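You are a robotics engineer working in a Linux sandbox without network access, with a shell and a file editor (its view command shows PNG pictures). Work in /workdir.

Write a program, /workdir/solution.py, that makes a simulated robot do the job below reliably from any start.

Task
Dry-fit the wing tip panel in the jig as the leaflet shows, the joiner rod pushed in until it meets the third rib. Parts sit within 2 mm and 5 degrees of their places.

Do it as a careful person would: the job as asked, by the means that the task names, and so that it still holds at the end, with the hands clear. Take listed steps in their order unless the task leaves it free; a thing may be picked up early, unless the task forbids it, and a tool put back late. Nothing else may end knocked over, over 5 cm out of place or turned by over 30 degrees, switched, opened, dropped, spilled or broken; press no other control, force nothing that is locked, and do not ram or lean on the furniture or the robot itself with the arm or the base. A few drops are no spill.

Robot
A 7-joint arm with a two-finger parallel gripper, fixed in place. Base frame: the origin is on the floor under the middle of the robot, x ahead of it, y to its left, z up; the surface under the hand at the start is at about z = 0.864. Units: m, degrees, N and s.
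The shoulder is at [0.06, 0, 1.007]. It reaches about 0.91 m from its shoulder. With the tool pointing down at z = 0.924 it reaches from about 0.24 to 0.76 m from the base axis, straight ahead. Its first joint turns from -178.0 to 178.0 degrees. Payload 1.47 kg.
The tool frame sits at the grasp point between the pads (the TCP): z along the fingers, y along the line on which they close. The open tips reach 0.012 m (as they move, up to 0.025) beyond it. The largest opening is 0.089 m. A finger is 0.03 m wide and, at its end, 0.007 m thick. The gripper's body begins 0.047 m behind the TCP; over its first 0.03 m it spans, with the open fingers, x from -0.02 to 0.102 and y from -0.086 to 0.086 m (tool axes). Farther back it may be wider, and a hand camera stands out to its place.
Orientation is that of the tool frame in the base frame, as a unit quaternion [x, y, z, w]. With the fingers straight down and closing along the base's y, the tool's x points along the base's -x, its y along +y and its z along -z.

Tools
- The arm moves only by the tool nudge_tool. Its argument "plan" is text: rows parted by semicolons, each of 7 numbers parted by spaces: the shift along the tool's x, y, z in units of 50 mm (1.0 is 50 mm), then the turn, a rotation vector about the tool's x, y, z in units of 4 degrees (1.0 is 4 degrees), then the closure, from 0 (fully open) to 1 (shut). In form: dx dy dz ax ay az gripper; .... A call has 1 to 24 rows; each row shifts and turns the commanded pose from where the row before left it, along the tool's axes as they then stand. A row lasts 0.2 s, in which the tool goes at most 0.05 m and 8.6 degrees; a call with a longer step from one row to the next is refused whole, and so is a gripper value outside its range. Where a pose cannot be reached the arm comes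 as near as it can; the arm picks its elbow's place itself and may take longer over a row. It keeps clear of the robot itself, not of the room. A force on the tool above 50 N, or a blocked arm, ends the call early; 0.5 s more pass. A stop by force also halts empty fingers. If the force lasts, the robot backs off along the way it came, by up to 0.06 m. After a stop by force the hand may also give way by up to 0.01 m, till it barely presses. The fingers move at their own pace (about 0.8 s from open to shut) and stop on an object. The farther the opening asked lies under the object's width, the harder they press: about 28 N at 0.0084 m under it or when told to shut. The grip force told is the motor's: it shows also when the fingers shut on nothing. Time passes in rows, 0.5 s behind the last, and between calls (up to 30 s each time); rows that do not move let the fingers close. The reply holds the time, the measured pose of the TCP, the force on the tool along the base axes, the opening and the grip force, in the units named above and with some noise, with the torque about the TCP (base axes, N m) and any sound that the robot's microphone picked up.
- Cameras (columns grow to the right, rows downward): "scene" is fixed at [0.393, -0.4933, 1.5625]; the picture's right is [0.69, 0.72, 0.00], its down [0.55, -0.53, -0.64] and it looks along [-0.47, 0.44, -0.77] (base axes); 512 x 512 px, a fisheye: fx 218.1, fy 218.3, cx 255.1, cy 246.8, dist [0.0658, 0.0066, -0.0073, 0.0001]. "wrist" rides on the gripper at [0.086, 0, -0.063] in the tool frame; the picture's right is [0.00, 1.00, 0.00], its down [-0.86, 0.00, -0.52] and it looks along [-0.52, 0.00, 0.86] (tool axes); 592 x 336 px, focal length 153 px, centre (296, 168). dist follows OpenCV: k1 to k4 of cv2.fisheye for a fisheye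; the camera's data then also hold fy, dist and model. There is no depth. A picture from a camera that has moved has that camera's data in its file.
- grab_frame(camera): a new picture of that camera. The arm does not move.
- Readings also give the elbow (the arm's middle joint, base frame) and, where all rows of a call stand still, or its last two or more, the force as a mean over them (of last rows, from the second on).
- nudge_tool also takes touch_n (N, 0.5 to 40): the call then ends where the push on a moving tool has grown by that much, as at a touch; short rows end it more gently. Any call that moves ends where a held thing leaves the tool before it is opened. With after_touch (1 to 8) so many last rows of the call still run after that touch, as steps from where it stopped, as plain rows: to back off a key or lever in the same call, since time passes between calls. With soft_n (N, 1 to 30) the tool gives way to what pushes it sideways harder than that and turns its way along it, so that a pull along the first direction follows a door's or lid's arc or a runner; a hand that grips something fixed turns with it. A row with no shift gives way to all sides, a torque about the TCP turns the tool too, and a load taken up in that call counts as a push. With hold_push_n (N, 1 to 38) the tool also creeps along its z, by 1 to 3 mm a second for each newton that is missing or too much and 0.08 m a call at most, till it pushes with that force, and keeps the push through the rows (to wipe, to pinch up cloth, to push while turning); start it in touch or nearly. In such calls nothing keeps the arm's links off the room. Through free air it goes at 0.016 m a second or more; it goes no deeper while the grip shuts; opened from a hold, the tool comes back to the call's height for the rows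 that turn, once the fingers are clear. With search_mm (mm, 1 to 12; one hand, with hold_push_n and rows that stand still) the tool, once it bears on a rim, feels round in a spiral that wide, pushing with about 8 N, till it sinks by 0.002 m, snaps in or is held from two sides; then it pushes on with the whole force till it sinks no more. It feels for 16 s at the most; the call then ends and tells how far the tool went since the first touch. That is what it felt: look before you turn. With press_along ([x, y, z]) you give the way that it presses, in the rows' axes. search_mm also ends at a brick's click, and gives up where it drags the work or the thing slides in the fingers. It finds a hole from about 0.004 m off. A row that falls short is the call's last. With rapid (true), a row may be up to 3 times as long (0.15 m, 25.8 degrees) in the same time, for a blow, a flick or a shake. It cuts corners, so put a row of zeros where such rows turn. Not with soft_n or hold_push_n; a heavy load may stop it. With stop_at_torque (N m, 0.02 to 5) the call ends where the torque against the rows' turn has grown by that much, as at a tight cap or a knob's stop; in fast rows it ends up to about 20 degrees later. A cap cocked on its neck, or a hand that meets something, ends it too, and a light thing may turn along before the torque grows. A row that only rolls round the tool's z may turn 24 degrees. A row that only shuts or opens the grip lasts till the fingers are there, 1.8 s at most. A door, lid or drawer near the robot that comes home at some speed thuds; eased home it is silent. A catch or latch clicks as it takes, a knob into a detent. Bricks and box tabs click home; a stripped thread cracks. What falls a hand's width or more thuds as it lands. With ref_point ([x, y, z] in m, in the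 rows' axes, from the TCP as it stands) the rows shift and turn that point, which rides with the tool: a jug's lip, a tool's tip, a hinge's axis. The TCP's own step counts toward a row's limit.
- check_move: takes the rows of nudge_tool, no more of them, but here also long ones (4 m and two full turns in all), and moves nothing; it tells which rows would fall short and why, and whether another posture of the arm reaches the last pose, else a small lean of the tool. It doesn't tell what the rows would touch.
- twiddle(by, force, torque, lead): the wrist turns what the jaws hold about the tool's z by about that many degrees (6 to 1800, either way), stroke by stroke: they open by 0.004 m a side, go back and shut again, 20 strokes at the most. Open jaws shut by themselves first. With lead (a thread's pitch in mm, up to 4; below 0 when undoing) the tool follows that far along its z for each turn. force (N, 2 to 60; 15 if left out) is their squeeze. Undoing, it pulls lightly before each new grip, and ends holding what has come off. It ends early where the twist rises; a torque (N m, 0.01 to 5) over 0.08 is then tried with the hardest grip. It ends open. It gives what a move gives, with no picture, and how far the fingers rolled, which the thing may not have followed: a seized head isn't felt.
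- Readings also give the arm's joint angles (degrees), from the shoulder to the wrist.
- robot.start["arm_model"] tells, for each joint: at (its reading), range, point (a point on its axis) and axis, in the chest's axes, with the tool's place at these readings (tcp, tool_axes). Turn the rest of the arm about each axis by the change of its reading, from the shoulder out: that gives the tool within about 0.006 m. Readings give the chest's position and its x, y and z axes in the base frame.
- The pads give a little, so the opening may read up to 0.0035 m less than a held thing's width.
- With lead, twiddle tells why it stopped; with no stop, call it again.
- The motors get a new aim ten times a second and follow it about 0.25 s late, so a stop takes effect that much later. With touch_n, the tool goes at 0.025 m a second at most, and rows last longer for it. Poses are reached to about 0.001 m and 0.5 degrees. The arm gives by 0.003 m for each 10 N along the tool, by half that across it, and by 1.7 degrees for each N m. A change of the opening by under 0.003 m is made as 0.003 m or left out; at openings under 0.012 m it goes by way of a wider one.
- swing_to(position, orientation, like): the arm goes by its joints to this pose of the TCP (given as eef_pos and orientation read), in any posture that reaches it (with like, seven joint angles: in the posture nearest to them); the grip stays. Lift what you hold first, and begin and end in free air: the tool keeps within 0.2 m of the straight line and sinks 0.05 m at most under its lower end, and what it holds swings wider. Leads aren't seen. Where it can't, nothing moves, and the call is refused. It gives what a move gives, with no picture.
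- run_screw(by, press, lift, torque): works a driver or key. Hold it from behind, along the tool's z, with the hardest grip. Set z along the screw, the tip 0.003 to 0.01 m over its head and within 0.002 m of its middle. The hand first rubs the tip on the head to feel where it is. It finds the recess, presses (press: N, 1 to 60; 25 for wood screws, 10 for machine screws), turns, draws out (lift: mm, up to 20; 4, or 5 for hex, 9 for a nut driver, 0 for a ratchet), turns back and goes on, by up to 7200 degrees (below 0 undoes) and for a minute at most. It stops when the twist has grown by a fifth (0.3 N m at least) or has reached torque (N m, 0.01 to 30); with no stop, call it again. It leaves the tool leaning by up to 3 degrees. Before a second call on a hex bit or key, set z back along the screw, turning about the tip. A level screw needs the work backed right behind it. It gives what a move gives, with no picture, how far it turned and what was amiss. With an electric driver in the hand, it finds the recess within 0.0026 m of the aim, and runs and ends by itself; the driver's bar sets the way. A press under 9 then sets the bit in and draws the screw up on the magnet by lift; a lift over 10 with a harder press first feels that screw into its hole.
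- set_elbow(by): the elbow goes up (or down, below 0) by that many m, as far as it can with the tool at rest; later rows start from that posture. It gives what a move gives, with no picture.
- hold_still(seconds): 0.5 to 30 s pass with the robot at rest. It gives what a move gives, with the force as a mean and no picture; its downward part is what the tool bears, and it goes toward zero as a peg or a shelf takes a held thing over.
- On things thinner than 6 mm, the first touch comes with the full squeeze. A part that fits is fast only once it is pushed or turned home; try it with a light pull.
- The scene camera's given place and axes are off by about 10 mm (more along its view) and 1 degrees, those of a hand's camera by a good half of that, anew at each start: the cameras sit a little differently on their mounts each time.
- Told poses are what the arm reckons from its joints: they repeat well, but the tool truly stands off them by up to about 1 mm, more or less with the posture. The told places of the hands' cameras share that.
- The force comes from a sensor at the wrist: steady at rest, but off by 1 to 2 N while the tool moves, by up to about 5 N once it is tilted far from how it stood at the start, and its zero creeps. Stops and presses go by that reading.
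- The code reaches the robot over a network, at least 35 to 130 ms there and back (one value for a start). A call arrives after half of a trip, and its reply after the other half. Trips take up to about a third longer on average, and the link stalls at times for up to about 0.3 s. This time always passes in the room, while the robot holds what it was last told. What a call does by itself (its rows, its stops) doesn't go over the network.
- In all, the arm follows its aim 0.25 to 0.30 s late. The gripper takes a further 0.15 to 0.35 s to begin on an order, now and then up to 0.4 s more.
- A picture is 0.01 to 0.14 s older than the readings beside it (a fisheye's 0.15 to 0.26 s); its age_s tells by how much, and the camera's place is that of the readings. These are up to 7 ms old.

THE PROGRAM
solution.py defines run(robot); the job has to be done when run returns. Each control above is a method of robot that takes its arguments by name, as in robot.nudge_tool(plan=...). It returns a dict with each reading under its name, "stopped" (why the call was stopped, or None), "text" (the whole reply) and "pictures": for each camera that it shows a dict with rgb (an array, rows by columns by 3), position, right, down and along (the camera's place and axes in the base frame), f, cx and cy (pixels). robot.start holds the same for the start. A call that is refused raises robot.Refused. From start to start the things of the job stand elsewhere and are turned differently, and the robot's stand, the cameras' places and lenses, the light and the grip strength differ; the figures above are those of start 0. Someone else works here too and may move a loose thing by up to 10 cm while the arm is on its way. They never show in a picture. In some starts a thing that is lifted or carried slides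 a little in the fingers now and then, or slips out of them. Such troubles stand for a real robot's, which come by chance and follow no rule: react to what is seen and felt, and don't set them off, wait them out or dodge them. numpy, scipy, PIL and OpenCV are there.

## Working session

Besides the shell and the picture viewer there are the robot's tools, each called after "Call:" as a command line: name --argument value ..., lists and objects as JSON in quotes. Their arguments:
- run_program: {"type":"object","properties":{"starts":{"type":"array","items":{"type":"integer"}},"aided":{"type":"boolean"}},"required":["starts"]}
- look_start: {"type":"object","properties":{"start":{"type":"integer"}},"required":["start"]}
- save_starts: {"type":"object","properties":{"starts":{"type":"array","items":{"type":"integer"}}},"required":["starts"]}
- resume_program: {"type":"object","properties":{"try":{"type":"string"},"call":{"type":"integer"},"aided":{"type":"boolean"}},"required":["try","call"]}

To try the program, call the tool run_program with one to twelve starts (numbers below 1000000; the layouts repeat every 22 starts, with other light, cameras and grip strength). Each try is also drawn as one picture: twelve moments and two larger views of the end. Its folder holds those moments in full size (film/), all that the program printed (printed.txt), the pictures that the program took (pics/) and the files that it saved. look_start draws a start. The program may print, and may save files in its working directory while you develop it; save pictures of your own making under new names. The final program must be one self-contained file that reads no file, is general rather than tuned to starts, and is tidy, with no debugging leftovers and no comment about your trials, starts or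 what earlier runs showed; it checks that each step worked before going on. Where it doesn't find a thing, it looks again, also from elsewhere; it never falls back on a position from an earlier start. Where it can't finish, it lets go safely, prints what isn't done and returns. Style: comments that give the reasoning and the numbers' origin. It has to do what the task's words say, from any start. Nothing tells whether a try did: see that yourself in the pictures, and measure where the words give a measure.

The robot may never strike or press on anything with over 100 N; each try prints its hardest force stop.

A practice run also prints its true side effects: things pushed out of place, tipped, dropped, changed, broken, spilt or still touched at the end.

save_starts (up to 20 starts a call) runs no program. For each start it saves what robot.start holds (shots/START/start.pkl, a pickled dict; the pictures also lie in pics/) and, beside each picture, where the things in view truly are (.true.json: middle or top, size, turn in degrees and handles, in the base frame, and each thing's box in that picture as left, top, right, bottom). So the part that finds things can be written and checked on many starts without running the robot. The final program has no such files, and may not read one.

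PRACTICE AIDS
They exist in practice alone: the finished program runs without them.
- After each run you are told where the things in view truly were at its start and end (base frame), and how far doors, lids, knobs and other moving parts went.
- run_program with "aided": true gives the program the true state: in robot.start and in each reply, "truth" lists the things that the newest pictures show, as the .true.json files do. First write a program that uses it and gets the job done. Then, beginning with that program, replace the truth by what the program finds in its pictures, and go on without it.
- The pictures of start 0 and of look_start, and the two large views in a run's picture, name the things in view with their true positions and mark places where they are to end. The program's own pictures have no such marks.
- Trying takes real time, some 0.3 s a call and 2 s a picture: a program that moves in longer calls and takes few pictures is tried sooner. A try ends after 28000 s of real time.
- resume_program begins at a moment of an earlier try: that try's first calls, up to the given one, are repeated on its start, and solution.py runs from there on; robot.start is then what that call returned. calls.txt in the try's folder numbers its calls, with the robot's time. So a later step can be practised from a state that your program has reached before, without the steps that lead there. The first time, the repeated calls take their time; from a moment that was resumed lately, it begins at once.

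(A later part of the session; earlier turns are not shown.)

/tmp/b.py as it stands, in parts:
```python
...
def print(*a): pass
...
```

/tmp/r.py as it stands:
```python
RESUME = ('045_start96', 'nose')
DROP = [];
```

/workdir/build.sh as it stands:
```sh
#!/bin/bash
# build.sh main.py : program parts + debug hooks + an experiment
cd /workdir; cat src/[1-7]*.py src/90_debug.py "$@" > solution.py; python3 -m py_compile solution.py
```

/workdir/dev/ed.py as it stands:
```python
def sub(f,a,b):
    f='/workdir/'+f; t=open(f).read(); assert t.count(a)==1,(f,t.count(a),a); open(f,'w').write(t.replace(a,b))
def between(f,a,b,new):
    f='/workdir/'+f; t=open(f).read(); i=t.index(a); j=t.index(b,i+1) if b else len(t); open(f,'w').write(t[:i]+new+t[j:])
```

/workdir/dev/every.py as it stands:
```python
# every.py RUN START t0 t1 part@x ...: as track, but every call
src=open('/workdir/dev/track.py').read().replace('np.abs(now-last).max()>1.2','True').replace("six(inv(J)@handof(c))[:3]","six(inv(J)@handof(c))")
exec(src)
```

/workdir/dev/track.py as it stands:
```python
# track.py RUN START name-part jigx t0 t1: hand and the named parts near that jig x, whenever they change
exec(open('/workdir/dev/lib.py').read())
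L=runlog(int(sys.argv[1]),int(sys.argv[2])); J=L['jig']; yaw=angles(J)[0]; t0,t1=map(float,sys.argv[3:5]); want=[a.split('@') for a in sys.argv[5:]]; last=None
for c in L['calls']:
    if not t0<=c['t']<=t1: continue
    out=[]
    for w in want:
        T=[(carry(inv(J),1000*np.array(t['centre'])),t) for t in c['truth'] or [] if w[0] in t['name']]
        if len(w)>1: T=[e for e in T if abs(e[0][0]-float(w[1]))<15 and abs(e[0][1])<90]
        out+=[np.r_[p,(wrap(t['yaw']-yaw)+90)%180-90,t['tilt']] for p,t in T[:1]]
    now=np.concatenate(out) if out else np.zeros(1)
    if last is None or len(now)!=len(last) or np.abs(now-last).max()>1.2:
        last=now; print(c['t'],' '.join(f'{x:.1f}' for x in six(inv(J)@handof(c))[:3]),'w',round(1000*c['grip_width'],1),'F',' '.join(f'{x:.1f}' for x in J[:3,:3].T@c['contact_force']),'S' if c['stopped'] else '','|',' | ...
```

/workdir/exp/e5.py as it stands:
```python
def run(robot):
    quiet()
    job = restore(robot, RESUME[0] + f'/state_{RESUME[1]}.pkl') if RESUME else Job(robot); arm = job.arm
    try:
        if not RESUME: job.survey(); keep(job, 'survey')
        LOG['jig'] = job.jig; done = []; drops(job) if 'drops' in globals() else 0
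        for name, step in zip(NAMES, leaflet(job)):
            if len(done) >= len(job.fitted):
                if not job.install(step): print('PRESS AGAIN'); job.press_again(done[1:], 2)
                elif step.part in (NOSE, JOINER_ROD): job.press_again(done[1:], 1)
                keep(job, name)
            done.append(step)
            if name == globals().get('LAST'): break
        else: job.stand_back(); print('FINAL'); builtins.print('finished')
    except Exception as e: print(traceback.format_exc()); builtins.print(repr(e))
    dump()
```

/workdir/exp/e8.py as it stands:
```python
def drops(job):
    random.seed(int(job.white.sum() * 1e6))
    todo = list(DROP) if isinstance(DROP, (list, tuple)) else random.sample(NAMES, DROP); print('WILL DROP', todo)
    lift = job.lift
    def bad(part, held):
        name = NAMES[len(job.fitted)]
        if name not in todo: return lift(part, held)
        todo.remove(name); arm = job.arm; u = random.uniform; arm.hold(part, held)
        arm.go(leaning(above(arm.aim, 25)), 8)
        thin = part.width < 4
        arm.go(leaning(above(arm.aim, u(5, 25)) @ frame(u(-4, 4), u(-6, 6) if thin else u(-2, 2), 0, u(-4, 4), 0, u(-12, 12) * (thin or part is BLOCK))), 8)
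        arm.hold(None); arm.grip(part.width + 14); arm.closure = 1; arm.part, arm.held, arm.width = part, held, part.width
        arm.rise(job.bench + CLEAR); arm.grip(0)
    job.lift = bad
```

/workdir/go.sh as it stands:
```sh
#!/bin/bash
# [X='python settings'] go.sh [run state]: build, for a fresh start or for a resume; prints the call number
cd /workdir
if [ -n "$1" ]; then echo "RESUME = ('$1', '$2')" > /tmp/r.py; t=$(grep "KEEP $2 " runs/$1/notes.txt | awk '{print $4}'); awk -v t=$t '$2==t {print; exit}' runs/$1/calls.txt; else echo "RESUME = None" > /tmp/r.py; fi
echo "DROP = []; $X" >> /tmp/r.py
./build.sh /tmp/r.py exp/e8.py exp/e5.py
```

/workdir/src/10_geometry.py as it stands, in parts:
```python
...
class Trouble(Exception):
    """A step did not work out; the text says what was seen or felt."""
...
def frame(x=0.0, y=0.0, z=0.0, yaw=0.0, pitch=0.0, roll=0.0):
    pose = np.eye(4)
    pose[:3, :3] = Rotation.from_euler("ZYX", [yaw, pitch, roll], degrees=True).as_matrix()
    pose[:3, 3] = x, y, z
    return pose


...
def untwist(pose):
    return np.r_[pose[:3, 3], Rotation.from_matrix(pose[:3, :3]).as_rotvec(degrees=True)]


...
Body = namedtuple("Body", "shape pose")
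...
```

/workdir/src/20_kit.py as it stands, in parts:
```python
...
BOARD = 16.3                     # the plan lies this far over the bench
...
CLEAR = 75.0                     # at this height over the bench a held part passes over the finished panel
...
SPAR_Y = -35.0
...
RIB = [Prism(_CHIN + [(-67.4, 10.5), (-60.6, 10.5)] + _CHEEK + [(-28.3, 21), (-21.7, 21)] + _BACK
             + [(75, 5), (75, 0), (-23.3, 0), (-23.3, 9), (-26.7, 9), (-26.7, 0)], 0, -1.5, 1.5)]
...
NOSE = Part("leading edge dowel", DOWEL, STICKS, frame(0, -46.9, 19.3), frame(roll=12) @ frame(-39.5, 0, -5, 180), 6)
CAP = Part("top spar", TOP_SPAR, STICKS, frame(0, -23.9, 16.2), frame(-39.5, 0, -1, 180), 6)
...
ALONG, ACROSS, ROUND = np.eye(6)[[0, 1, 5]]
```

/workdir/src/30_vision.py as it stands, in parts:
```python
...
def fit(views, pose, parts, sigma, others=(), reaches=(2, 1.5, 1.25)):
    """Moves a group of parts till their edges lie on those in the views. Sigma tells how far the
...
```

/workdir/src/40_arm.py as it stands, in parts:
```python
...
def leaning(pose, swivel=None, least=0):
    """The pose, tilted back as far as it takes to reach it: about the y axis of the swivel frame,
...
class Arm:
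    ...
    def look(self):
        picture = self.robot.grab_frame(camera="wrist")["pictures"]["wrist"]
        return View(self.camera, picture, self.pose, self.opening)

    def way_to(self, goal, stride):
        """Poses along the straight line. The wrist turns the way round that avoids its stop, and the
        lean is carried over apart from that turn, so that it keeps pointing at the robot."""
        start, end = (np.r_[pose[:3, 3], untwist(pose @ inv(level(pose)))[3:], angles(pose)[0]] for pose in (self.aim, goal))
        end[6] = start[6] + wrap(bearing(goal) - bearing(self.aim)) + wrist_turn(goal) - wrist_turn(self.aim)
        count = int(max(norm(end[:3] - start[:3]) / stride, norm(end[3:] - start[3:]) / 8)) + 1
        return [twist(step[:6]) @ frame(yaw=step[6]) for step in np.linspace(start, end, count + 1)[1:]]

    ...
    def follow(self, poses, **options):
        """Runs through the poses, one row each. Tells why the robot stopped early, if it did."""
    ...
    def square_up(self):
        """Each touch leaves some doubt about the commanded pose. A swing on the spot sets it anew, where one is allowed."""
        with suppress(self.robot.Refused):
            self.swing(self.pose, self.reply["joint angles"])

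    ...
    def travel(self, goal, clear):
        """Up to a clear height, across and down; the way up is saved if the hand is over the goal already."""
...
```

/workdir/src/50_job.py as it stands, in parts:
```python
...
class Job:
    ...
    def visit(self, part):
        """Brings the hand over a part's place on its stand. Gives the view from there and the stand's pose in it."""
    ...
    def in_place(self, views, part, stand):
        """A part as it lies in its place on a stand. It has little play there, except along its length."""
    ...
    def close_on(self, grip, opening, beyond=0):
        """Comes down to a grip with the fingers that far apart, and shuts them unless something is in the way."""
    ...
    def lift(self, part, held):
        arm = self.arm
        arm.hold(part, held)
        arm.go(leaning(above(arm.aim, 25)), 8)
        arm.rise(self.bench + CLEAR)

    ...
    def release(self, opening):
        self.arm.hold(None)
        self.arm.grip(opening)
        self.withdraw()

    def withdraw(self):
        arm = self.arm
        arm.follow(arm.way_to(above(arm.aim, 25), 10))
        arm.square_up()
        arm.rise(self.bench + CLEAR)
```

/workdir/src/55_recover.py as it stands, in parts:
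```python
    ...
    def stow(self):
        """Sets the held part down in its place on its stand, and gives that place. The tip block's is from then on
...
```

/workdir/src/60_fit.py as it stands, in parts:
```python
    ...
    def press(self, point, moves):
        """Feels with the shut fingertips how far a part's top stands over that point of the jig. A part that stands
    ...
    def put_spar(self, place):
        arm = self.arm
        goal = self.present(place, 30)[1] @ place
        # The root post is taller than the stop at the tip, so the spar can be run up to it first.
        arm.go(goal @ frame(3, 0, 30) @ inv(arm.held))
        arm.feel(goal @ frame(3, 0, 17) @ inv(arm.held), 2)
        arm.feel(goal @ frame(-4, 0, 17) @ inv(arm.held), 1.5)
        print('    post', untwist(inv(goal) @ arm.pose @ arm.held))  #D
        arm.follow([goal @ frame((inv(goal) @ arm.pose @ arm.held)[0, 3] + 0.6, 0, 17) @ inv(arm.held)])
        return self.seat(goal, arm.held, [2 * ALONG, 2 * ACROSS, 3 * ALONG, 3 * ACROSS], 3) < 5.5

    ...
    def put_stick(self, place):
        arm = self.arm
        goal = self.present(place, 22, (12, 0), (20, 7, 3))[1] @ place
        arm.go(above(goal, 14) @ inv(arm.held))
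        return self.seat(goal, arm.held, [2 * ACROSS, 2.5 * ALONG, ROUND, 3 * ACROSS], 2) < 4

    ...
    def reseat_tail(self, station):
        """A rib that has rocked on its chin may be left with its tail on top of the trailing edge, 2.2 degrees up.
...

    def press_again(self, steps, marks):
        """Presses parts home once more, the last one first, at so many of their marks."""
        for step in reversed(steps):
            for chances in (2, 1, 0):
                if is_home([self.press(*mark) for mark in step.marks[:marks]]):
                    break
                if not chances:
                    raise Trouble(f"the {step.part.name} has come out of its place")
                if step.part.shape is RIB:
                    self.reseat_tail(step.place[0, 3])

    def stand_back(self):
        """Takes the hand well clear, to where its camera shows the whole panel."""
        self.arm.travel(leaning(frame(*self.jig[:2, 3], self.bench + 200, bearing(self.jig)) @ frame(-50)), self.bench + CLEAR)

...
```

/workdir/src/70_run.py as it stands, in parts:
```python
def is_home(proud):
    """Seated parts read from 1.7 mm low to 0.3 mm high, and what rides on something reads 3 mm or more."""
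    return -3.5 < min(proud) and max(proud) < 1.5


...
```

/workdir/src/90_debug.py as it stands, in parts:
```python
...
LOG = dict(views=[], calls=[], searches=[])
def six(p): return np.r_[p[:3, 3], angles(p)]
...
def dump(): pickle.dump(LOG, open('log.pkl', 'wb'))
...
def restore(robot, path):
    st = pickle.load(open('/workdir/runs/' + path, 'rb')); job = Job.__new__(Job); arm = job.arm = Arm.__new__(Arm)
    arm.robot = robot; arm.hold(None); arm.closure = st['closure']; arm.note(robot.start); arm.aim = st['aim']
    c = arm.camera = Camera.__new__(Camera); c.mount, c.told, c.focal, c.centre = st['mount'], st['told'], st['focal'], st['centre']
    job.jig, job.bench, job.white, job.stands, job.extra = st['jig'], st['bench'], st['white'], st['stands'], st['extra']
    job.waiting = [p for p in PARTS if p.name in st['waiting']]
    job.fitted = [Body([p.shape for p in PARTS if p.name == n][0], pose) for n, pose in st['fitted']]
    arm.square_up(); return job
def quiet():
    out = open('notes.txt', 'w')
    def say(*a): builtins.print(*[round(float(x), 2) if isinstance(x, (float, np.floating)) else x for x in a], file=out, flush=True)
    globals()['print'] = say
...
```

```bash
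cd /workdir; grep -v elbow runs/047_start96/notes.txt | cut -c1-150 | head -70; python3 dev/track.py 47 96 1050 1400 'rib@-125' 'rib@-75' 'rib@-25' 'rib@25' 'rib@75' | cut -c1-220 | head -50
```

```text
   grip 2.9 [ 0.8  0.4 -0.2] [ 0.54  0.21  0.8  -0.05 -0.13 -0.19]
SPOILT -125 3 t 1068.6
   grip 2.9 [0.7 0.4 0. ] [-0.22  0.05 -0.59  0.2   0.03 -0.07]
    down True 4.0 [-0.15  0.24  1.4   1.52  0.16  0.01] [0.07 0.92 0.  ]
      sweep [0. 0. 0. 0. 0. 1.] [] [1.06 0.78 2.7 ]
    down True 3.8 [-0.75 -0.42  1.73  1.22  0.04 -0.15] [-0.21  0.92  0.9 ]
      sweep [0. 0. 0. 0. 0. 2.] [np.float64(0.8), np.float64(-0.0)] [0.99 0.14 3.4 ]
    down True 3.5 [-1.14  0.14  1.91  0.97  0.02 -0.26] [0.85 0.85 1.4 ]
   press (-125, 45, 11.7)
    down True -1.3 [-0.42  0.21 -1.32 -0.13 -0.17 -0.08] [0.57 0.85 0.6 ]
RESEATED t 1096.5 -1.32
   grip 2.9 [0.9 0.4 0. ] [ 0.22  0.18 -0.1   0.15  0.    0.  ]
SPOILT 75 -3.5 t 1123.8
   grip 2.9 [ 0.8  0.4 -0.1] [-0.26 -0.13  0.27  0.14  0.11  0.25]
    down True 4.4 [ 0.27 -0.22  1.25  1.86 -0.23  0.  ] [0.14 0.85 0.2 ]
      sweep [0. 0. 0. 0. 0. 1.] [] [0.5  0.21 2.6 ]
    down True 2.8 [ 0.35 -0.82  3.19 -0.23  0.13 -0.25] [0.35 1.63 1.7 ]
      sweep [0. 0. 0. 0. 0. 2.] [] [0.5  3.18 2.4 ]
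    down True 2.5 [-0.65 -1.15  3.5  -0.59  0.16 -0.25] [0.28 2.55 2.  ]
   press (75, 45, 11.7)
    down True -1.3 [-0.2   0.19 -1.31 -0.27 -0.11 -0.08] [0.5  0.92 0.5 ]
RESEATED t 1149.5 -1.31
   grip 2.9 [1.  0.5 0. ] [ 0.19  0.02  0.1  -0.   -0.06 -0.15]
SPOILT -75 -2 t 1176.3
   grip 2.9 [0.8 0.7 0.3] [-0.47  0.04  0.48  0.04  0.14 -0.11]
    down True 4.6 [-0.03  0.24  1.76  1.67  0.22 -0.04] [0.28 0.99 0.3 ]
      sweep [0. 0. 0. 0. 0. 1.] [] [1.06 0.92 3.1 ]
    down True 4.0 [ 0.37 -0.51  2.95  0.6   0.04 -0.41] [0.14 2.4  1.6 ]
      sweep [0. 0. 0. 0. 0. 2.] [np.float64(-0.2)] [0.99 3.54 2.5 ]
    down True 3.2 [-0.89 -0.71  3.24 -0.01  0.05 -0.77] [0.85 3.54 1.4 ]
   press (-75, 45, 11.7)
    down True -1.2 [-0.45 -0.44 -1.22  0.05  0.03 -0.11] [0.28 0.99 0.8 ]
RESEATED t 1204.8 -1.22
   grip 2.9 [0.9 0.9 0.4] [-0.33  0.17  0.61  0.15 -0.13  0.32]
SPOILT 25 4 t 1234.4
   grip 2.9 [1.  0.7 0.1] [-0.24  0.24 -0.03  0.15  0.09 -0.  ]
    down True 4.2 [ 0.04 -0.36  1.67  1.48  0.05 -0.  ] [0.07 0.92 0.4 ]
      sweep [0. 0. 0. 0. 0. 1.] [] [0.35 0.64 2.9 ]
    down True 3.3 [-0.01 -0.53  2.57  0.41 -0.13 -0.51] [0.92 1.06 1.  ]
      sweep [0. 0. 0. 0. 0. 2.] [np.float64(0.8), np.float64(-0.6)] [1.27 1.84 2.7 ]
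    down False 1.5 [ 0.68 -1.34  4.04 -1.5   0.04 -0.26] [0.78 0.07 4.5 ]
   press (25, 45, 11.7)
    down True -1.2 [-0.37  0.11 -1.23  0.14 -0.18 -0.13] [0.35 0.92 0.8 ]
RESEATED t 1262.4 -1.23
   grip 2.9 [0.9 0.4 0.2] [-0.08 -0.17  0.66  0.18 -0.05  0.23]
SPOILT -125 -3 t 1289.5
   grip 2.9 [0.9 0.4 0.1] [-0.35 -0.16 -0.67  0.1  -0.04 -0.22]
    down True 4.3 [-0.27  0.17  1.71  1.52  0.16 -0.04] [0.14 0.99 0.4 ]
      sweep [0. 0. 0. 0. 0. 1.] [] [0.42 0.99 2.4 ]
    down True 4.3 [-0.43 -0.55  2.82  0.86  0.06 -0.04] [-0.28  1.41  2.1 ]
      sweep [0. 0. 0. 0. 0. 2.] [np.float64(0.6), np.float64(-0.4)] [1.49 0.92 3.9 ]
    down True 2.2 [ 0.29 -1.06  2.13  0.03  0.16 -0.3 ] [0.64 1.91 1.1 ]
   press (-125, 45, 11.7)
    down True -1.3 [-0.2   0.11 -1.33  0.11  0.15  0.16] [0.57 0.99 0.8 ]
RESEATED t 1319.9 -1.33
   grip 2.9 [0.9 0.5 0.4] [ 0.3   0.38  0.1  -0.   -0.06 -0.15]
SPOILT -25 1.2 t 1350.3
   grip 2.9 [1.2 0.4 0.5] [ 0.03  0.8   0.27 -0.   -0.1   0.16]
    down True 4.4 [-0.04  0.01  1.47  1.75 -0.19  0.  ] [0.5  0.92 0.4 ]
      sweep [0. 0. 0. 0. 0. 1.] [] [1.42 1.84 2.6 ]
    down True 3.1 [ 0.28 -1.11  2.37  0.41 -0.13  0.  ] [0.57 1.84 0.8 ]
      sweep [0. 0. 0. 0. 0. 2.] [np.float64(-0.7)] [-0.28  2.4   0.8 ]
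    down True 2.5 [-0.08 -1.15  2.99 -0.31 -0.07 -0.98] [0.57 1.13 0.7 ]
   press (-25, 45, 11.7)
    down True -1.0 [-0.53 -0.58 -1.01 -0.21  0.04 -0.06] [0.42 1.41 0.7 ]
RESEATED t 1379.2 -1.01
1050.4 -100.1 81.1 58.4 w 0.0 F -0.1 0.9 -0.6  | -124.7 -10.5 12.7 -1.0 0.0 | -74.5 -9.8 12.7 -0.0 0.0 | -24.3 -10.5 12.7 -1.0 0.0 | 25.2 -10.6 12.7 -0.0 0.0 | 75.4 -9.9 12.7 -0.0 0.0
1062.0 -124.8 29.8 11.0 w 2.9 F 0.0 1.6 1.7  | -124.0 -11.2 15.7 -0.0 3.0 | -74.5 -9.8 12.7 -0.0 0.0 | -24.3 -10.5 12.7 -0.0 0.0 | 25.2 -10.6 12.7 -0.0 0.0 | 75.4 -9.9 12.7 -0.0 0.0
1063.1 -125.6 30.0 10.9 w 3.2 F 3.5 -0.7 3.2  | -124.0 -11.2 15.7 1.0 3.0 | -74.5 -9.8 12.7 -0.0 0.0 | -24.3 -10.5 12.7 -0.0 3.0 | 25.2 -10.6 12.7 -0.0 2.0 | 75.4 -9.9 12.7 -0.0 0.0
1065.2 -125.5 29.8 10.8 w 14.1 F 0.1 1.0 -0.3  | -124.7 -10.5 12.7 1.0 1.0 | -74.5 -9.8 12.7 -0.0 0.0 | -24.3 -10.5 12.7 -0.0 2.0 | 25.2 -10.6 12.7 -0.0 1.0 | 75.4 -9.9 12.7 -0.0 0.0
1075.4 -125.1 29.5 8.6 w 2.9 F 0.2 0.8 0.0  | -124.7 -10.5 13.7 -0.0 0.0 | -74.5 -9.8 12.7 -0.0 0.0 | -24.3 -10.5 12.7 -0.0 0.0 | 25.2 -10.6 12.7 -0.0 0.0 | 75.4 -9.9 12.7 -0.0 0.0
1080.5 -125.2 29.4 8.7 w 3.2 F -0.1 2.0 2.5  | -125.4 -11.2 14.7 -1.0 1.0 | -75.2 -10.5 12.7 -0.0 2.0 | -25.0 -9.8 12.7 -0.0 1.0 | 25.2 -10.6 12.7 -0.0 1.0 | 74.7 -10.6 12.7 -0.0 0.0
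1081.6 -125.1 29.5 8.6 w 2.9 F 1.1 0.8 2.7  | -124.7 -10.5 14.7 -0.0 1.0 | -74.5 -9.8 12.7 -0.0 0.0 | -25.0 -9.8 12.7 -0.0 0.0 | 25.2 -10.6 12.7 -0.0 0.0 | 74.7 -10.6 12.7 -0.0 0.0
1091.2 -125.9 29.9 8.4 w 2.9 F 0.8 0.8 1.4 S | -126.1 -10.5 13.7 -0.0 1.0 | -75.2 -10.5 12.7 -0.0 0.0 | -25.0 -9.8 12.7 -0.0 0.0 | 24.5 -9.8 12.7 -0.0 0.0 | 75.4 -9.9 12.7 -0.0 0.0
1117.9 75.0 29.4 10.6 w 2.9 F 0.3 1.0 0.0  | -124.7 -10.5 12.7 -0.0 0.0 | -74.5 -9.8 12.7 -0.0 1.0 | -25.0 -9.8 12.7 -0.0 0.0 | 25.2 -10.6 12.7 -0.0 0.0 | 75.4 -11.3 15.7 -0.0 3.0
1119.0 75.7 29.2 11.0 w 3.2 F -3.4 2.3 0.2  | -124.7 -10.5 12.7 -0.0 1.0 | -74.5 -9.8 12.7 -0.0 0.0 | -25.0 -9.8 12.7 -0.0 2.0 | 25.2 -10.6 12.7 -0.0 2.0 | 75.4 -11.3 16.7 -1.0 3.0
1120.7 79.0 29.7 10.3 w 14.1 F 0.1 1.0 -0.1  | -124.7 -10.5 12.7 -0.0 1.0 | -74.5 -9.8 12.7 -0.0 2.0 | -24.3 -10.5 12.7 -0.0 0.0 | 25.9 -9.8 12.7 -0.0 1.0 | 76.1 -10.6 12.7 -0.0 4.0
1130.7 75.1 29.4 9.5 w 2.9 F 0.3 0.8 -0.1  | -124.7 -10.5 12.7 -0.0 0.0 | -74.5 -9.8 12.7 -0.0 0.0 | -24.3 -10.5 12.7 -0.0 0.0 | 25.2 -10.6 12.7 -0.0 0.0 | 76.1 -10.6 12.7 -0.0 0.0
1132.8 75.1 29.5 9.8 w 2.9 F 0.2 0.5 2.4  | -124.7 -10.5 12.7 -0.0 0.0 | -74.5 -9.8 12.7 -0.0 0.0 | -24.3 -10.5 12.7 -0.0 0.0 | 25.2 -10.6 12.7 -0.0 0.0 | 74.7 -10.6 13.7 -0.0 1.0
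1136.8 75.9 29.1 9.7 w 2.9 F 0.5 0.2 2.6  | -124.7 -10.5 12.7 -0.0 2.0 | -74.5 -9.8 12.7 -0.0 2.0 | -24.3 -10.5 12.7 -0.0 0.0 | 25.2 -10.6 12.7 -0.0 0.0 | 76.1 -10.6 13.7 -0.0 0.0
1138.1 75.8 28.9 9.2 w 2.9 F 0.4 1.6 1.7 S | -124.7 -10.5 12.7 -0.0 0.0 | -74.5 -9.8 12.7 -0.0 2.0 | -24.3 -10.5 12.7 -0.0 0.0 | 25.2 -10.6 12.7 -0.0 0.0 | 76.1 -10.6 12.7 -0.0 0.0
1139.0 74.8 28.8 9.3 w 3.2 F 1.2 2.6 2.2  | -124.7 -10.5 12.7 -0.0 0.0 | -74.5 -9.8 12.7 -0.0 0.0 | -24.3 -10.5 12.7 -0.0 0.0 | 25.2 -10.6 12.7 -0.0 0.0 | 75.4 -11.3 12.7 -0.0 0.0
1142.1 75.5 28.7 9.2 w 3.2 F -1.0 3.3 2.1  | -124.7 -10.5 12.7 -0.0 2.0 | -75.2 -10.5 12.7 -0.0 1.0 | -25.0 -9.8 12.7 -0.0 3.0 | 25.2 -10.6 12.7 -0.0 0.0 | 74.7 -10.6 12.7 -1.0 0.0
1144.3 74.8 28.6 9.1 w 2.9 F 0.3 2.5 2.0 S | -124.7 -10.5 12.7 -0.0 1.0 | -75.2 -10.5 12.7 -0.0 0.0 | -25.0 -9.8 12.7 -0.0 1.0 | 25.2 -10.6 12.7 -0.0 0.0 | 74.7 -10.6 12.7 -0.0 0.0
1170.2 -74.9 29.4 10.9 w 2.9 F 0.3 1.3 0.6  | -124.7 -10.5 12.7 -0.0 0.0 | -74.5 -11.2 15.7 -0.0 3.0 | -24.3 -10.5 12.7 -0.0 0.0 | 25.2 -10.6 12.7 -0.0 0.0 | 74.7 -10.6 12.7 -0.0 0.0
1171.3 -74.3 29.3 11.0 w 3.2 F -2.3 3.3 0.0  | -124.7 -10.5 12.7 -0.0 2.0 | -74.5 -11.2 15.7 -1.0 3.0 | -25.0 -9.8 12.7 -0.0 1.0 | 25.2 -10.6 12.7 -0.0 1.0 | 74.7 -10.6 12.7 -0.0 0.0
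1173.0 -72.2 29.4 10.7 w 14.1 F 0.1 1.1 -0.1  | -124.7 -10.5 12.7 -0.0 1.0 | -75.2 -10.5 12.7 -1.0 0.0 | -24.3 -10.5 12.7 -0.0 0.0 | 25.2 -10.6 12.7 -0.0 0.0 | 74.7 -10.6 12.7 -0.0 0.0
1184.2 -75.0 29.6 10.1 w 2.9 F 0.3 1.0 0.3 S | -124.7 -10.5 12.7 -0.0 0.0 | -74.5 -9.8 14.7 -0.0 1.0 | -24.3 -10.5 12.7 -0.0 0.0 | 25.2 -10.6 12.7 -0.0 0.0 | 74.7 -10.6 12.7 -0.0 0.0
1186.6 -75.1 29.7 10.2 w 2.9 F 1.2 1.2 2.8  | -124.7 -10.5 12.7 -0.0 0.0 | -74.5 -9.8 14.7 1.0 1.0 | -24.3 -10.5 12.7 -0.0 0.0 | 25.2 -10.6 12.7 -0.0 1.0 | 76.1 -10.6 12.7 -0.0 1.0
1188.2 -74.6 29.4 10.0 w 2.9 F -1.3 1.4 2.5  | -124.7 -10.5 12.7 -0.0 1.0 | -75.2 -10.5 14.7 -1.0 1.0 | -25.0 -9.8 12.7 -0.0 0.0 | 25.2 -10.6 12.7 -0.0 0.0 | 74.7 -10.6 12.7 -0.0 0.0
1189.2 -74.2 29.5 10.2 w 2.9 F 1.1 0.9 3.1  | -124.7 -10.5 12.7 -0.0 0.0 | -73.8 -10.5 14.7 -0.0 1.0 | -24.3 -10.5 12.7 -0.0 1.0 | 25.2 -10.6 12.7 -0.0 1.0 | 74.7 -10.6 12.7 -0.0 1.0
1194.4 -74.9 28.9 10.2 w 2.9 F 1.3 2.1 1.9 S | -124.7 -10.5 12.7 -0.0 0.0 | -75.2 -10.5 14.7 -0.0 1.0 | -24.3 -10.5 12.7 -0.0 0.0 | 25.2 -10.6 12.7 -0.0 0.0 | 74.7 -10.6 12.7 -0.0 0.0
1200.9 -75.3 27.5 9.7 w 25.9 F 0.1 0.8 0.0  | -124.7 -10.5 12.7 -0.0 0.0 | -75.2 -10.5 12.7 -1.0 0.0 | -25.0 -9.8 12.7 -0.0 0.0 | 25.2 -10.6 12.7 -0.0 0.0 | 74.7 -10.6 12.7 -0.0 0.0
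1227.6 25.5 29.0 10.5 w 2.9 F 0.0 1.1 0.8  | -124.7 -10.5 12.7 -0.0 1.0 | -74.5 -9.8 12.7 -0.0 2.0 | -25.0 -9.8 12.7 -0.0 1.0 | 25.9 -11.3 15.7 -0.0 2.0 | 75.4 -9.9 12.7 -0.0 1.0
1228.9 24.4 29.5 10.5 w 3.5 F 4.0 0.1 1.6  | -124.7 -10.5 12.7 -0.0 3.0 | -74.5 -9.8 12.7 -0.0 4.0 | -24.3 -10.5 12.7 -0.0 2.0 | 25.2 -10.6 15.7 1.0 2.0 | 75.4 -9.9 12.7 -0.0 3.0
1231.1 24.6 29.4 10.4 w 14.1 F 0.4 1.1 -0.2  | -124.7 -10.5 12.7 -0.0 0.0 | -74.5 -9.8 12.7 -0.0 2.0 | -25.0 -9.8 12.7 1.0 0.0 | 25.2 -10.6 12.7 1.0 2.0 | 75.4 -9.9 12.7 -0.0 1.0
1241.0 24.8 29.5 9.2 w 2.9 F 0.2 1.2 0.1  | -124.7 -10.5 12.7 -0.0 0.0 | -75.2 -10.5 12.7 -0.0 0.0 | -25.0 -9.8 12.7 1.0 0.0 | 25.2 -10.6 13.7 -0.0 0.0 | 74.7 -10.6 12.7 -0.0 0.0
1282.8 -125.3 29.8 11.0 w 2.9 F 0.1 0.9 0.7  | -124.7 -10.5 15.7 -0.0 3.0 | -74.5 -9.8 12.7 -0.0 0.0 | -24.3 -10.5 12.7 -0.0 0.0 | 25.2 -10.6 12.7 -0.0 0.0 | 75.4 -9.9 12.7 -0.0 0.0
1284.0 -124.4 29.2 11.7 w 3.2 F -2.4 1.1 1.4  | -125.4 -11.2 15.7 -1.0 3.0 | -75.2 -10.5 12.7 -0.0 1.0 | -25.0 -9.8 12.7 -0.0 2.0 | 25.2 -10.6 12.7 -0.0 1.0 | 74.7 -10.6 12.7 -0.0 1.0
1285.6 -121.6 29.3 10.3 w 14.1 F 0.4 1.0 0.0  | -124.7 -10.5 12.7 -1.0 3.0 | -74.5 -9.8 12.7 -0.0 0.0 | -24.3 -10.5 12.7 -0.0 0.0 | 25.2 -10.6 12.7 -0.0 0.0 | 75.4 -9.9 12.7 -0.0 0.0
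1296.4 -124.8 29.4 8.6 w 2.9 F 0.4 0.9 0.1  | -124.7 -10.5 13.7 -0.0 1.0 | -74.5 -9.8 12.7 -0.0 0.0 | -24.3 -10.5 12.7 -0.0 0.0 | 25.2 -10.6 12.7 -0.0 0.0 | 75.4 -9.9 12.7 -0.0 0.0
1306.9 -125.4 29.0 9.3 w 3.2 F -0.8 2.1 3.5  | -124.7 -10.5 14.7 1.0 2.0 | -74.5 -9.8 12.7 -0.0 2.0 | -24.3 -10.5 12.7 -0.0 1.0 | 25.2 -10.6 12.7 -0.0 2.0 | 75.4 -9.9 12.7 -0.0 0.0
1309.3 -124.6 29.5 9.3 w 2.9 F 1.5 0.5 5.3  | -124.7 -10.5 14.7 -1.0 2.0 | -74.5 -9.8 12.7 -0.0 0.0 | -24.3 -10.5 12.7 -0.0 0.0 | 25.2 -10.6 12.7 -0.0 0.0 | 75.4 -9.9 12.7 -0.0 0.0
1312.7 -124.2 28.6 7.5 w 2.9 F 0.6 1.9 1.1 S | -124.0 -11.2 13.7 -0.0 0.0 | -74.5 -9.8 12.7 -0.0 0.0 | -24.3 -10.5 12.7 -0.0 0.0 | 25.2 -10.6 12.7 -0.0 0.0 | 75.4 -9.9 12.7 -0.0 0.0
1328.6 -125.2 52.1 11.1 w 0.0 F 0.6 1.0 0.8 S | -125.4 -11.2 12.7 -0.0 1.0 | -74.5 -9.8 12.7 -0.0 1.0 | -24.3 -10.5 12.7 -0.0 1.0 | 25.2 -10.6 12.7 -0.0 1.0 | 75.4 -9.9 12.7 -0.0 1.0
1344.0 -25.5 29.5 10.0 w 2.9 F 0.6 0.8 0.4  | -124.7 -10.5 12.7 -0.0 0.0 | -75.2 -10.5 12.7 -0.0 1.0 | -25.0 -11.2 15.7 -0.0 3.0 | 25.2 -10.6 12.7 -0.0 1.0 | 75.4 -9.9 12.7 -0.0 0.0
1346.8 -26.6 29.8 10.1 w 14.1 F 0.4 1.1 0.3  | -124.7 -10.5 12.7 -0.0 1.0 | -74.5 -9.8 12.7 -0.0 0.0 | -24.3 -10.5 12.7 1.0 2.0 | 25.2 -10.6 12.7 -0.0 0.0 | 75.4 -9.9 12.7 -0.0 1.0
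1358.1 -25.8 29.7 9.5 w 2.9 F 0.6 1.1 0.5  | -124.7 -10.5 12.7 -0.0 0.0 | -75.2 -10.5 12.7 -0.0 1.0 | -25.7 -10.5 13.7 -0.0 1.0 | 25.2 -10.6 12.7 -0.0 0.0 | 74.7 -10.6 12.7 -0.0 0.0
1360.2 -24.8 29.2 10.1 w 2.9 F 1.0 1.1 2.3  | -124.7 -10.5 12.7 -0.0 0.0 | -75.2 -10.5 12.7 -0.0 0.0 | -24.3 -10.5 14.7 -0.0 1.0 | 25.2 -10.6 12.7 -0.0 0.0 | 74.7 -10.6 12.7 -0.0 0.0
1361.6 -25.7 29.3 10.2 w 3.2 F 2.4 0.3 3.4  | -124.7 -10.5 12.7 -0.0 0.0 | -75.2 -10.5 12.7 -0.0 0.0 | -25.7 -10.5 14.7 1.0 1.0 | 25.2 -10.6 12.7 -0.0 0.0 | 74.7 -10.6 12.7 -0.0 0.0
1363.2 -25.0 29.1 9.8 w 3.2 F 0.1 1.6 2.7  | -124.7 -10.5 12.7 -0.0 0.0 | -75.2 -10.5 12.7 -0.0 0.0 | -25.7 -10.5 14.7 -1.0 1.0 | 25.2 -10.6 12.7 -0.0 0.0 | 74.7 -10.6 12.7 -0.0 0.0
1364.2 -24.7 29.0 9.6 w 2.9 F 1.4 1.8 2.6  | -124.7 -10.5 12.7 -0.0 0.0 | -75.2 -10.5 12.7 -0.0 0.0 | -24.3 -10.5 13.7 -0.0 1.0 | 25.2 -10.6 12.7 -0.0 0.0 | 74.7 -10.6 12.7 -0.0 0.0
1365.4 -25.5 28.9 9.1 w 2.9 F 0.6 1.8 0.8 S | -124.7 -10.5 12.7 -0.0 0.0 | -75.2 -10.5 12.7 -0.0 0.0 | -25.7 -10.5 13.7 -0.0 0.0 | 25.2 -10.6 12.7 -0.0 0.0 | 74.7 -10.6 12.7 -0.0 0.0
1366.3 -24.9 29.0 9.5 w 2.9 F 1.4 1.6 2.2  | -124.7 -10.5 12.7 -0.0 0.0 | -75.2 -10.5 12.7 -0.0 0.0 | -24.3 -10.5 13.7 -0.0 1.0 | 25.2 -10.6 12.7 -0.0 0.0 | 74.7 -10.6 12.7 -0.0 0.0
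1367.8 -25.6 29.1 9.4 w 3.2 F 4.2 0.6 3.4  | -124.7 -10.5 12.7 -0.0 2.0 | -74.5 -9.8 12.7 -0.0 2.0 | -24.3 -10.5 13.7 1.0 1.0 | 25.2 -10.6 12.7 -0.0 2.0 | 75.4 -9.9 12.7 -0.0 0.0
1369.5 -24.7 28.9 9.2 w 3.2 F 0.5 2.3 1.2 S | -124.7 -10.5 12.7 -0.0 0.0 | -75.2 -10.5 12.7 -0.0 0.0 | -25.0 -11.2 13.7 -1.0 0.0 | 25.2 -10.6 12.7 -0.0 0.0 | 75.4 -9.9 12.7 -0.0 0.0
```

```bash
cd /workdir; cat > exp/e10.py <<'EOF'
def run(robot):
    quiet()
    job = restore(robot, RESUME[0] + f'/state_{RESUME[1]}.pkl'); arm = job.arm; LOG['jig'] = job.jig; arm.aim = arm.pose; arm.square_up()
    try:
        x = 75
        job.withdraw()
        grip = job.jig @ frame(x, 30, 9, 90)
        job.close_on(leaning(grip, grip), 26); job.release(26)
        h = job.press((x, 45, 11.7), []); print('SIMPLE t', arm.reply['t'], h)
        if h > 1.5:
            job.reseat_tail(x)
            print('RESEATED t', arm.reply['t'], job.press((x, 45, 11.7), []))
    except Exception as e: print(traceback.format_exc()); builtins.print(repr(e))
    dump()
EOF
./go.sh 045_start103 block; ./build.sh /tmp/r.py exp/e10.py; tail -3 runs/045_start103/calls.txt; awk '$2>1110 && $2<1117' runs/045_start103/calls.txt
```

```text
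664 1054.8 s nudge_tool
726 1134.1 s nudge_tool
727 1134.9 s swing_to
728 1135.7 s nudge_tool
706 1110.8 s swing_to
707 1111.8 s nudge_tool
708 1112.8 s nudge_tool
709 1114.6 s nudge_tool
710 1116.2 s nudge_tool
```

Call:
resume_program --try "045_start103" --call 707 --aided true

```text
start 103: the program ran to its end; ended at 1138 s after 18 calls; force stops 0; side effects: none; picture: runs/048_start103/film.png
truly, at the start (base frame, m): slotted main spar middle [0.237, 0.378, 0.884], turned -44.0 degrees; notched trailing edge middle [0.261, 0.402, 0.886], turned -44.0 degrees; bored root rib middle [0.515, 0.133, 0.886], turned -61.0 degrees; bored root rib middle [0.474, 0.207, 0.886], turned -61.0 degrees; outer rib middle [0.461, 0.231, 0.886], turned -61.0 degrees; outer rib middle [0.488, 0.182, 0.886], turned -61.0 degrees; outer rib middle [0.502, 0.158, 0.886], turned -61.0 degrees; outer rib middle [0.529, 0.109, 0.886], turned -61.0 degrees; slotted tip block middle [0.174, 0.71, 0.877], turned -123.0 degrees; leading edge dowel middle [0.204, 0.344, 0.883], turned -44.0 degrees; square top spar middle [0.221, 0.361, 0.883], turned -44.0 degrees; carbon joiner rod middle [0.038, 0.619, 0.884], turned -20.0 degrees; stick rest middle [0.236, 0.376, 0.873], turned -44.0 degrees
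truly, at the end (base frame, m): slotted main spar middle [0.35, 0.463, 0.889], turned -45.0 degrees; notched trailing edge middle [0.425, 0.539, 0.884], turned -45.0 degrees; bored root rib middle [0.315, 0.534, 0.893], turned -45.0 degrees; bored root rib middle [0.279, 0.57, 0.893], turned -45.0 degrees; outer rib middle [0.35, 0.499, 0.893], turned -45.0 degrees; outer rib middle [0.385, 0.464, 0.893], turned -45.0 degrees; outer rib middle [0.42, 0.428, 0.893], turned -45.0 degrees; outer rib middle [0.456, 0.393, 0.893], turned -45.0 degrees; slotted tip block middle [0.461, 0.382, 0.893], turned -45.0 degrees; leading edge dowel middle [0.315, 0.444, 0.893], turned -45.0 degrees; square top spar middle [0.221, 0.36, 0.883], turned -44.0 degrees; carbon joiner rod middle [0.038, 0.619, 0.884], turned -20.0 degrees; waxed paper carton middle [0.65, 0.467, 0.889], turned -51.0 degrees; wing panel leaflet middle [0.578, 0.616, 1.179], turned -45.0 degrees; stick rest middle [0.236, 0.376, 0.873], turned -45.0 degrees; rib holder middle [0.492, 0.17, 0.872], turned -61.0 degrees
```

```bash
cd /workdir; cat runs/048_start103/notes.txt | cut -c1-150 | head; python3 dev/every.py 48 103 1050 1400 'rib@75' | cut -c1-220 | head -50; awk '$2>2000 && $2<2080' runs/045_start101/calls.txt | grep swing | head -20;  python3 dev/track.py 45 101 2280 2400 'outer rib@75' | tail -8
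```

```text
   grip 2.9 [ 0.7 -0.1  0. ] [ 0.6   0.25 -0.1   0.04 -0.11 -0.04]
   press (75, 45, 11.7)
    down True -1.0 [-0.55 -0.54 -1.03  0.04 -0.    0.24] [0.57 0.28 0.3 ]
SIMPLE t 1138.3 -1.03
1112.6 124.7 51.2 58.4 180.0 -0.0 -11.8 w 0.0 F 0.5 0.4 -0.6  | 74.7 -8.9 12.7 0.0 0.0
1113.4 124.7 51.4 59.2 180.0 0.0 -11.9 w 0.0 F 0.6 0.3 -0.2  | 74.7 -8.9 12.7 0.0 0.0
1114.2 124.8 51.3 59.0 180.0 0.0 -11.9 w 0.0 F 0.4 0.1 -0.2  | 74.7 -8.9 12.7 0.0 0.0
1115.3 124.7 51.6 84.5 180.0 0.0 -11.9 w 0.0 F 0.8 0.1 0.1  | 74.7 -8.9 12.7 0.0 0.0
1116.2 124.7 51.7 84.5 180.0 0.0 -11.9 w 0.0 F 0.6 0.1 -0.3  | 74.7 -8.9 12.7 0.0 0.0
1119.1 75.0 30.9 59.3 89.9 -0.1 -0.0 w 26.0 F 0.6 0.5 -0.2  | 74.7 -8.9 12.7 0.0 0.0
1120.6 74.7 30.3 37.4 90.0 0.0 -0.1 w 26.0 F 1.1 0.4 -0.3  | 74.7 -8.9 12.7 0.0 0.0
1122.4 75.0 30.5 8.6 90.0 0.0 -0.1 w 26.0 F 0.8 0.2 -0.3  | 74.7 -8.9 12.7 0.0 0.0
1124.1 74.7 30.6 8.9 90.0 -0.1 -0.0 w 2.9 F 0.6 0.4 0.0  | 74.7 -8.9 13.7 0.0 0.0
1125.9 74.7 30.6 8.9 90.0 -0.1 -0.0 w 26.0 F 0.8 0.4 -0.4  | 74.7 -8.9 12.7 0.0 0.0
1127.1 74.9 30.2 34.7 90.0 -0.1 -0.0 w 26.0 F 0.6 0.4 -0.5  | 74.7 -8.9 12.7 0.0 0.0
1127.9 74.6 30.3 35.2 90.0 -0.1 -0.0 w 26.0 F 0.5 0.1 -0.4  | 74.7 -8.9 12.7 0.0 0.0
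1128.7 74.8 29.7 58.2 90.0 0.0 -0.1 w 26.0 F 0.6 0.3 -0.7  | 74.7 -8.9 12.7 0.0 0.0
1131.7 74.7 51.8 58.7 -179.7 0.1 -12.1 w 0.0 F 0.6 -0.4 -0.3  | 74.7 -8.9 12.7 0.0 0.0
1133.5 74.6 52.2 25.9 -179.8 0.2 -12.0 w 0.0 F 0.8 0.4 -0.1  | 74.7 -8.9 12.7 0.0 0.0
1135.5 74.4 51.5 11.3 -179.8 0.0 -12.0 w 0.0 F 0.6 0.3 0.3 S | 74.0 -9.6 12.7 0.0 0.0
1136.8 74.7 51.3 36.6 -179.8 -0.0 -12.1 w 0.0 F 0.6 0.4 -0.5  | 74.0 -9.6 12.7 0.0 0.0
1137.6 74.8 51.4 36.4 -179.8 -0.0 -12.1 w 0.0 F 0.5 0.4 -0.3  | 74.0 -9.6 12.7 0.0 0.0
1138.3 74.9 51.0 57.9 -179.8 0.0 -12.0 w 0.0 F 0.9 -0.2 -0.7  | 74.0 -9.6 12.7 0.0 0.0
892 2015.0 s swing_to
898 2023.8 s swing_to
913 2043.2 s swing_to
929 2062.8 s swing_to
935 2071.7 s swing_to
2328.3 -99.9 -68.8 22.6 w 0.0 F 2.0 -0.9 2.5  | 75.3 -9.7 14.9 -0.0 3.0
2329.8 -100.0 -73.5 21.8 w 0.0 F 1.0 -0.6 2.3  | 75.3 -11.1 19.9 -0.0 7.0
2334.2 -98.7 -70.9 22.0 w 0.0 F -0.4 -0.9 2.2  | 73.8 -11.1 19.9 2.0 7.0
2335.7 -100.4 -71.2 22.0 w 0.0 F 2.5 -1.3 2.4  | 73.8 -11.1 19.9 -0.0 7.0
2336.7 -100.7 -71.1 22.0 w 0.0 F 0.9 -0.9 2.1  | 75.3 -11.1 19.9 -0.0 7.0
2339.1 -100.0 -71.5 47.1 w 0.0 F 0.8 -0.6 -0.6  | 74.6 -9.0 12.9 -0.0 0.0
2347.7 100.0 -70.3 13.1 w 0.0 F 0.9 -0.2 0.3 S | 75.3 -11.1 19.9 -2.0 7.0
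2348.9 100.1 -71.3 38.3 w 0.0 F 1.2 -0.1 -0.6  | 76.0 -10.4 16.9 -1.0 3.0
```

```bash
cd /workdir; cat > exp/e10.py <<'EOF'
def run(robot):
    quiet()
    job = restore(robot, RESUME[0] + f'/state_{RESUME[1]}.pkl'); arm = job.arm; LOG['jig'] = job.jig
    try:
        for x, turn in ((-125, 3), (75, -3.5), (-75, -2), (25, 4), (-125, -3), (-25, 2), (75, 3)):
            goal = job.jig @ frame(x, SPAR_Y); grip = goal @ frame(0, 65, 6, 90); grip = leaning(grip, grip)
            job.close_on(grip, 16)
            rock = goal @ frame(0, -20, 1, roll=3.5) @ frame(0, 20)
            arm.follow(arm.way_to(rock @ inv(goal) @ grip, 2)); arm.follow(arm.way_to(rock @ frame(yaw=turn) @ inv(goal) @ grip, 1) + [rock @ frame(yaw=turn) @ inv(goal) @ grip] * 3); job.release(14)
            print('SPOILT', x, turn, 't', arm.reply['t'], job.press((x, 45, 11.7), []))
            grip = job.jig @ frame(x, 30, 9, 90)
            job.close_on(leaning(grip, grip), 26); job.release(26)
            h = job.press((x, 45, 11.7), []); print('SIMPLE t', arm.reply['t'], h)
            if h > 1.5:
                h = job.press((x, 45, 11.7), [1.5 * ALONG, 2.5 * ALONG, 4 * ALONG]); print('RUBBED t', arm.reply['t'], h)
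            if h > 1.5:
                job.reseat_tail(x)
                print('RESEATED t', arm.reply['t'], job.press((x, 45, 11.7), []))
    except Exception as e: print(traceback.format_exc()); builtins.print(repr(e))
    dump()
EOF
./go.sh 045_start103 block; ./build.sh /tmp/r.py exp/e10.py
```

```text
664 1054.8 s nudge_tool
```

Call:
resume_program --try "045_start103" --call 664 --aided true

```text
start 103: the program ran to its end; ended at 1412 s after 233 calls; force stops 0; side effects: none; picture: runs/049_start103/film.png
truly, at the start (base frame, m): slotted main spar middle [0.237, 0.378, 0.884], turned -44.0 degrees; notched trailing edge middle [0.261, 0.402, 0.886], turned -44.0 degrees; bored root rib middle [0.515, 0.133, 0.886], turned -61.0 degrees; bored root rib middle [0.474, 0.207, 0.886], turned -61.0 degrees; outer rib middle [0.461, 0.231, 0.886], turned -61.0 degrees; outer rib middle [0.488, 0.182, 0.886], turned -61.0 degrees; outer rib middle [0.502, 0.158, 0.886], turned -61.0 degrees; outer rib middle [0.529, 0.109, 0.886], turned -61.0 degrees; slotted tip block middle [0.174, 0.71, 0.877], turned -123.0 degrees; leading edge dowel middle [0.204, 0.344, 0.883], turned -44.0 degrees; square top spar middle [0.221, 0.361, 0.883], turned -44.0 degrees; carbon joiner rod middle [0.038, 0.619, 0.884], turned -20.0 degrees; stick rest middle [0.236, 0.376, 0.873], turned -44.0 degrees
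truly, at the end (base frame, m): slotted main spar middle [0.35, 0.463, 0.889], turned -45.0 degrees; notched trailing edge middle [0.426, 0.539, 0.884], turned -45.0 degrees; bored root rib middle [0.314, 0.534, 0.893], turned -45.0 degrees; bored root rib middle [0.279, 0.569, 0.893], turned -45.0 degrees; outer rib middle [0.35, 0.498, 0.893], turned -45.0 degrees; outer rib middle [0.385, 0.463, 0.893], turned -45.0 degrees; outer rib middle [0.42, 0.427, 0.893], turned -45.0 degrees; outer rib middle [0.456, 0.392, 0.893], turned -45.0 degrees; slotted tip block middle [0.461, 0.382, 0.893], turned -45.0 degrees; leading edge dowel middle [0.204, 0.344, 0.883], turned -44.0 degrees; square top spar middle [0.221, 0.36, 0.883], turned -44.0 degrees; carbon joiner rod middle [0.038, 0.619, 0.884], turned -20.0 degrees; waxed paper carton middle [0.65, 0.467, 0.889], turned -51.0 degrees; wing panel leaflet middle [0.578, 0.616, 1.179], turned -45.0 degrees; stick rest middle [0.236, 0.376, 0.873], turned -44.0 degrees; rib holder middle [0.492, 0.17, 0.872], turned -61.0 degrees
```

```bash
cd /workdir; grep -E "^[A-Z]|grip" runs/049_start103/notes.txt | cut -c1-150 | head -70
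```

```text
   grip 2.9 [ 0.6 -0.1 -0.6] [ 0.31  0.06 -0.5   0.04 -0.21 -0.09]
SPOILT -125 3 t 1071.7 5.46
   grip 2.9 [ 0.7 -0.3 -0.3] [ 0.12 -0.1  -0.1   0.04 -0.26  0.02]
SIMPLE t 1105.2 -1.13
   grip 2.9 [ 0.4  0.1 -0.5] [ 0.46 -0.31 -0.5   0.04 -0.11 -0.04]
SPOILT 75 -3.5 t 1120.9 5.27
   grip 2.9 [ 0.4 -0.6 -0.2] [-0.05  0.28 -0.2   0.04 -0.06 -0.15]
SIMPLE t 1154.2 -1.33
   grip 2.9 [ 0.5  0.1 -0.5] [-0.32  0.08 -0.4   0.15  0.15 -0.06]
SPOILT -75 -2 t 1170.0 5.67
   grip 2.9 [ 0.3 -0.5 -0.4] [-0.27 -0.18 -1.1   0.04  0.19 -0.17]
SIMPLE t 1202.9 -1.03
   grip 3.1 [ 0.3 -0.2 -0.4] [-0.3  -0.37 -0.5  -0.06  0.    0.  ]
SPOILT 25 4 t 1218.9 5.37
   grip 2.9 [ 0.1 -0.1  1.1] [ 0.24  0.39  0.2   0.04 -0.11 -0.04]
SIMPLE t 1250.3 5.37
RUBBED t 1263.4 -1.32
   grip 2.9 [ 0.7 -0.1 -0.4] [ 0.06 -0.65 -0.2   0.04  0.04 -0.11]
SPOILT -125 -3 t 1279.6 5.37
   grip 2.9 [ 0.4 -0.1 -0.5] [ 0.19 -0.03 -0.6   0.19 -0.26  0.02]
SIMPLE t 1313.2 -1.32
   grip 2.9 [ 0.5 -0.1 -0.3] [-0.15 -0.17 -0.3  -0.06  0.26 -0.02]
SPOILT -25 2 t 1329.0 5.27
   grip 2.9 [ 0.6  0.  -0.3] [ 0.43  0.05 -0.4   0.04 -0.26  0.02]
SIMPLE t 1362.7 -1.13
   grip 2.9 [ 0.5 -0.2 -0.3] [ 0.04  0.44 -0.1  -0.06  0.04 -0.11]
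SPOILT 75 3 t 1378.8 5.18
   grip 2.9 [ 0.2 -0.1 -0.4] [ 0.61 -0.27 -0.5  -0.06  0.04 -0.11]
SIMPLE t 1412.1 -1.43
```

```bash
cd /workdir; cp old/src_045/60_fit.py src/60_fit.py; cat > /tmp/e.py <<'EOF'
exec(open('/workdir/dev/ed.py').read())
f='src/60_fit.py'
sub(f,'''        arm = self.arm
        goal = self.present(place, 22)[1] @ place
''','''        arm, body = self.arm, [Body(self.arm.part.shape, self.arm.held)]
        # It is first held aslant: the near end over the white plan, and the far end, which would hang low
        # if the stick has tipped in the fingers, still in front of the ribs. Tipped, the near end looks thicker.
        arm.travel(leaning(self.jig @ frame(-38, -88, CLEAR - BOARD, 172)), self.bench + CLEAR)
        view = arm.look()
        rough = fit([view], view.hand, body, (4, 0, 0, 0, 0, 0), reaches=(20, 7, 3)).pose
        slide, *_, tipped, _ = untwist(inv(view.hand) @ fit([view], rough, body, (1, 0.4, 1, 0, 10, 1), reaches=(4, 3, 2, 1.5)).pose)
        print('   aslant', untwist(inv(view.hand) @ rough)[0], slide, tipped)  #D
        if abs(tipped) > 7:
            raise Trouble("the stick has tipped in the fingers")
        arm.held = frame(slide) @ arm.held
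        goal = self.present(place, 22)[1] @ place
''')
sub(f,'''    def press_again(self, steps, marks):
        """Presses parts home once more, the last one first, at so many of their marks."""
        for step in reversed(steps):
            if not is_home([self.press(*mark) for mark in step.marks[:marks]]):
                raise Trouble(f"the {step.part.name} has come out of its place")
''','''    def press_again(self, steps, marks):
        """Presses parts home once more, the last one first, at so many of their marks."""
        for step in reversed(steps):
            for chances in (2, 1, 0):
                if is_home([self.press(*mark) for mark in step.marks[:marks]]):
                    break
                if not chances:
                    raise Trouble(f"the {step.part.name} has come out of its place")
                if step.part.shape is RIB:
                    # Its tail may have jumped the notch. A pinch squares it over the notch again.
                    tail = self.jig @ step.place @ frame(0, 40, 9, 90)
                    self.close_on(leaning(tail, tail), 26)
                    self.release(26)
''')
EOF
python3 /tmp/e.py
cat > exp/e10.py <<'EOF'
def run(robot):
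    quiet()
    job = restore(robot, RESUME[0] + f'/state_{RESUME[1]}.pkl'); arm = job.arm; LOG['jig'] = job.jig
    class Stop(Exception): pass
    def present(*a): raise Stop()
    job.present = present
    try:
        for part, x, pitch in ((NOSE, 0, 0), (NOSE, 5, 0), (NOSE, -6, 0), (NOSE, 0, 20), (NOSE, 2, 10), (CAP, 0, 0), (CAP, -4, 0), (CAP, 0, 18), (CAP, 0, 8), (NOSE, 0, 4)):
            view, stand = job.visit(part); pose = job.in_place([view], part, stand).pose
            grip = pose @ part.grip; pivot = frame(0, 0, 5)
            job.close_on(grip @ frame(x) @ pivot @ frame(pitch=pitch) @ inv(pivot), 17)
            job.waiting.remove(part); job.lift(part, inv(part.grip)); true = inv(grip @ frame(x)) @ pose
            print('CASE', part.name, x, pitch, 't', arm.reply['t'])
            try: job.put_stick(None)
            except (Stop, Trouble) as e: print('   ->', repr(e), six(arm.held))
            job.stow()
    except Exception as e: print(traceback.format_exc()); builtins.print(repr(e))
    dump()
EOF
./go.sh 045_start103 block; ./build.sh /tmp/r.py exp/e10.py
```

```text
664 1054.8 s nudge_tool
```

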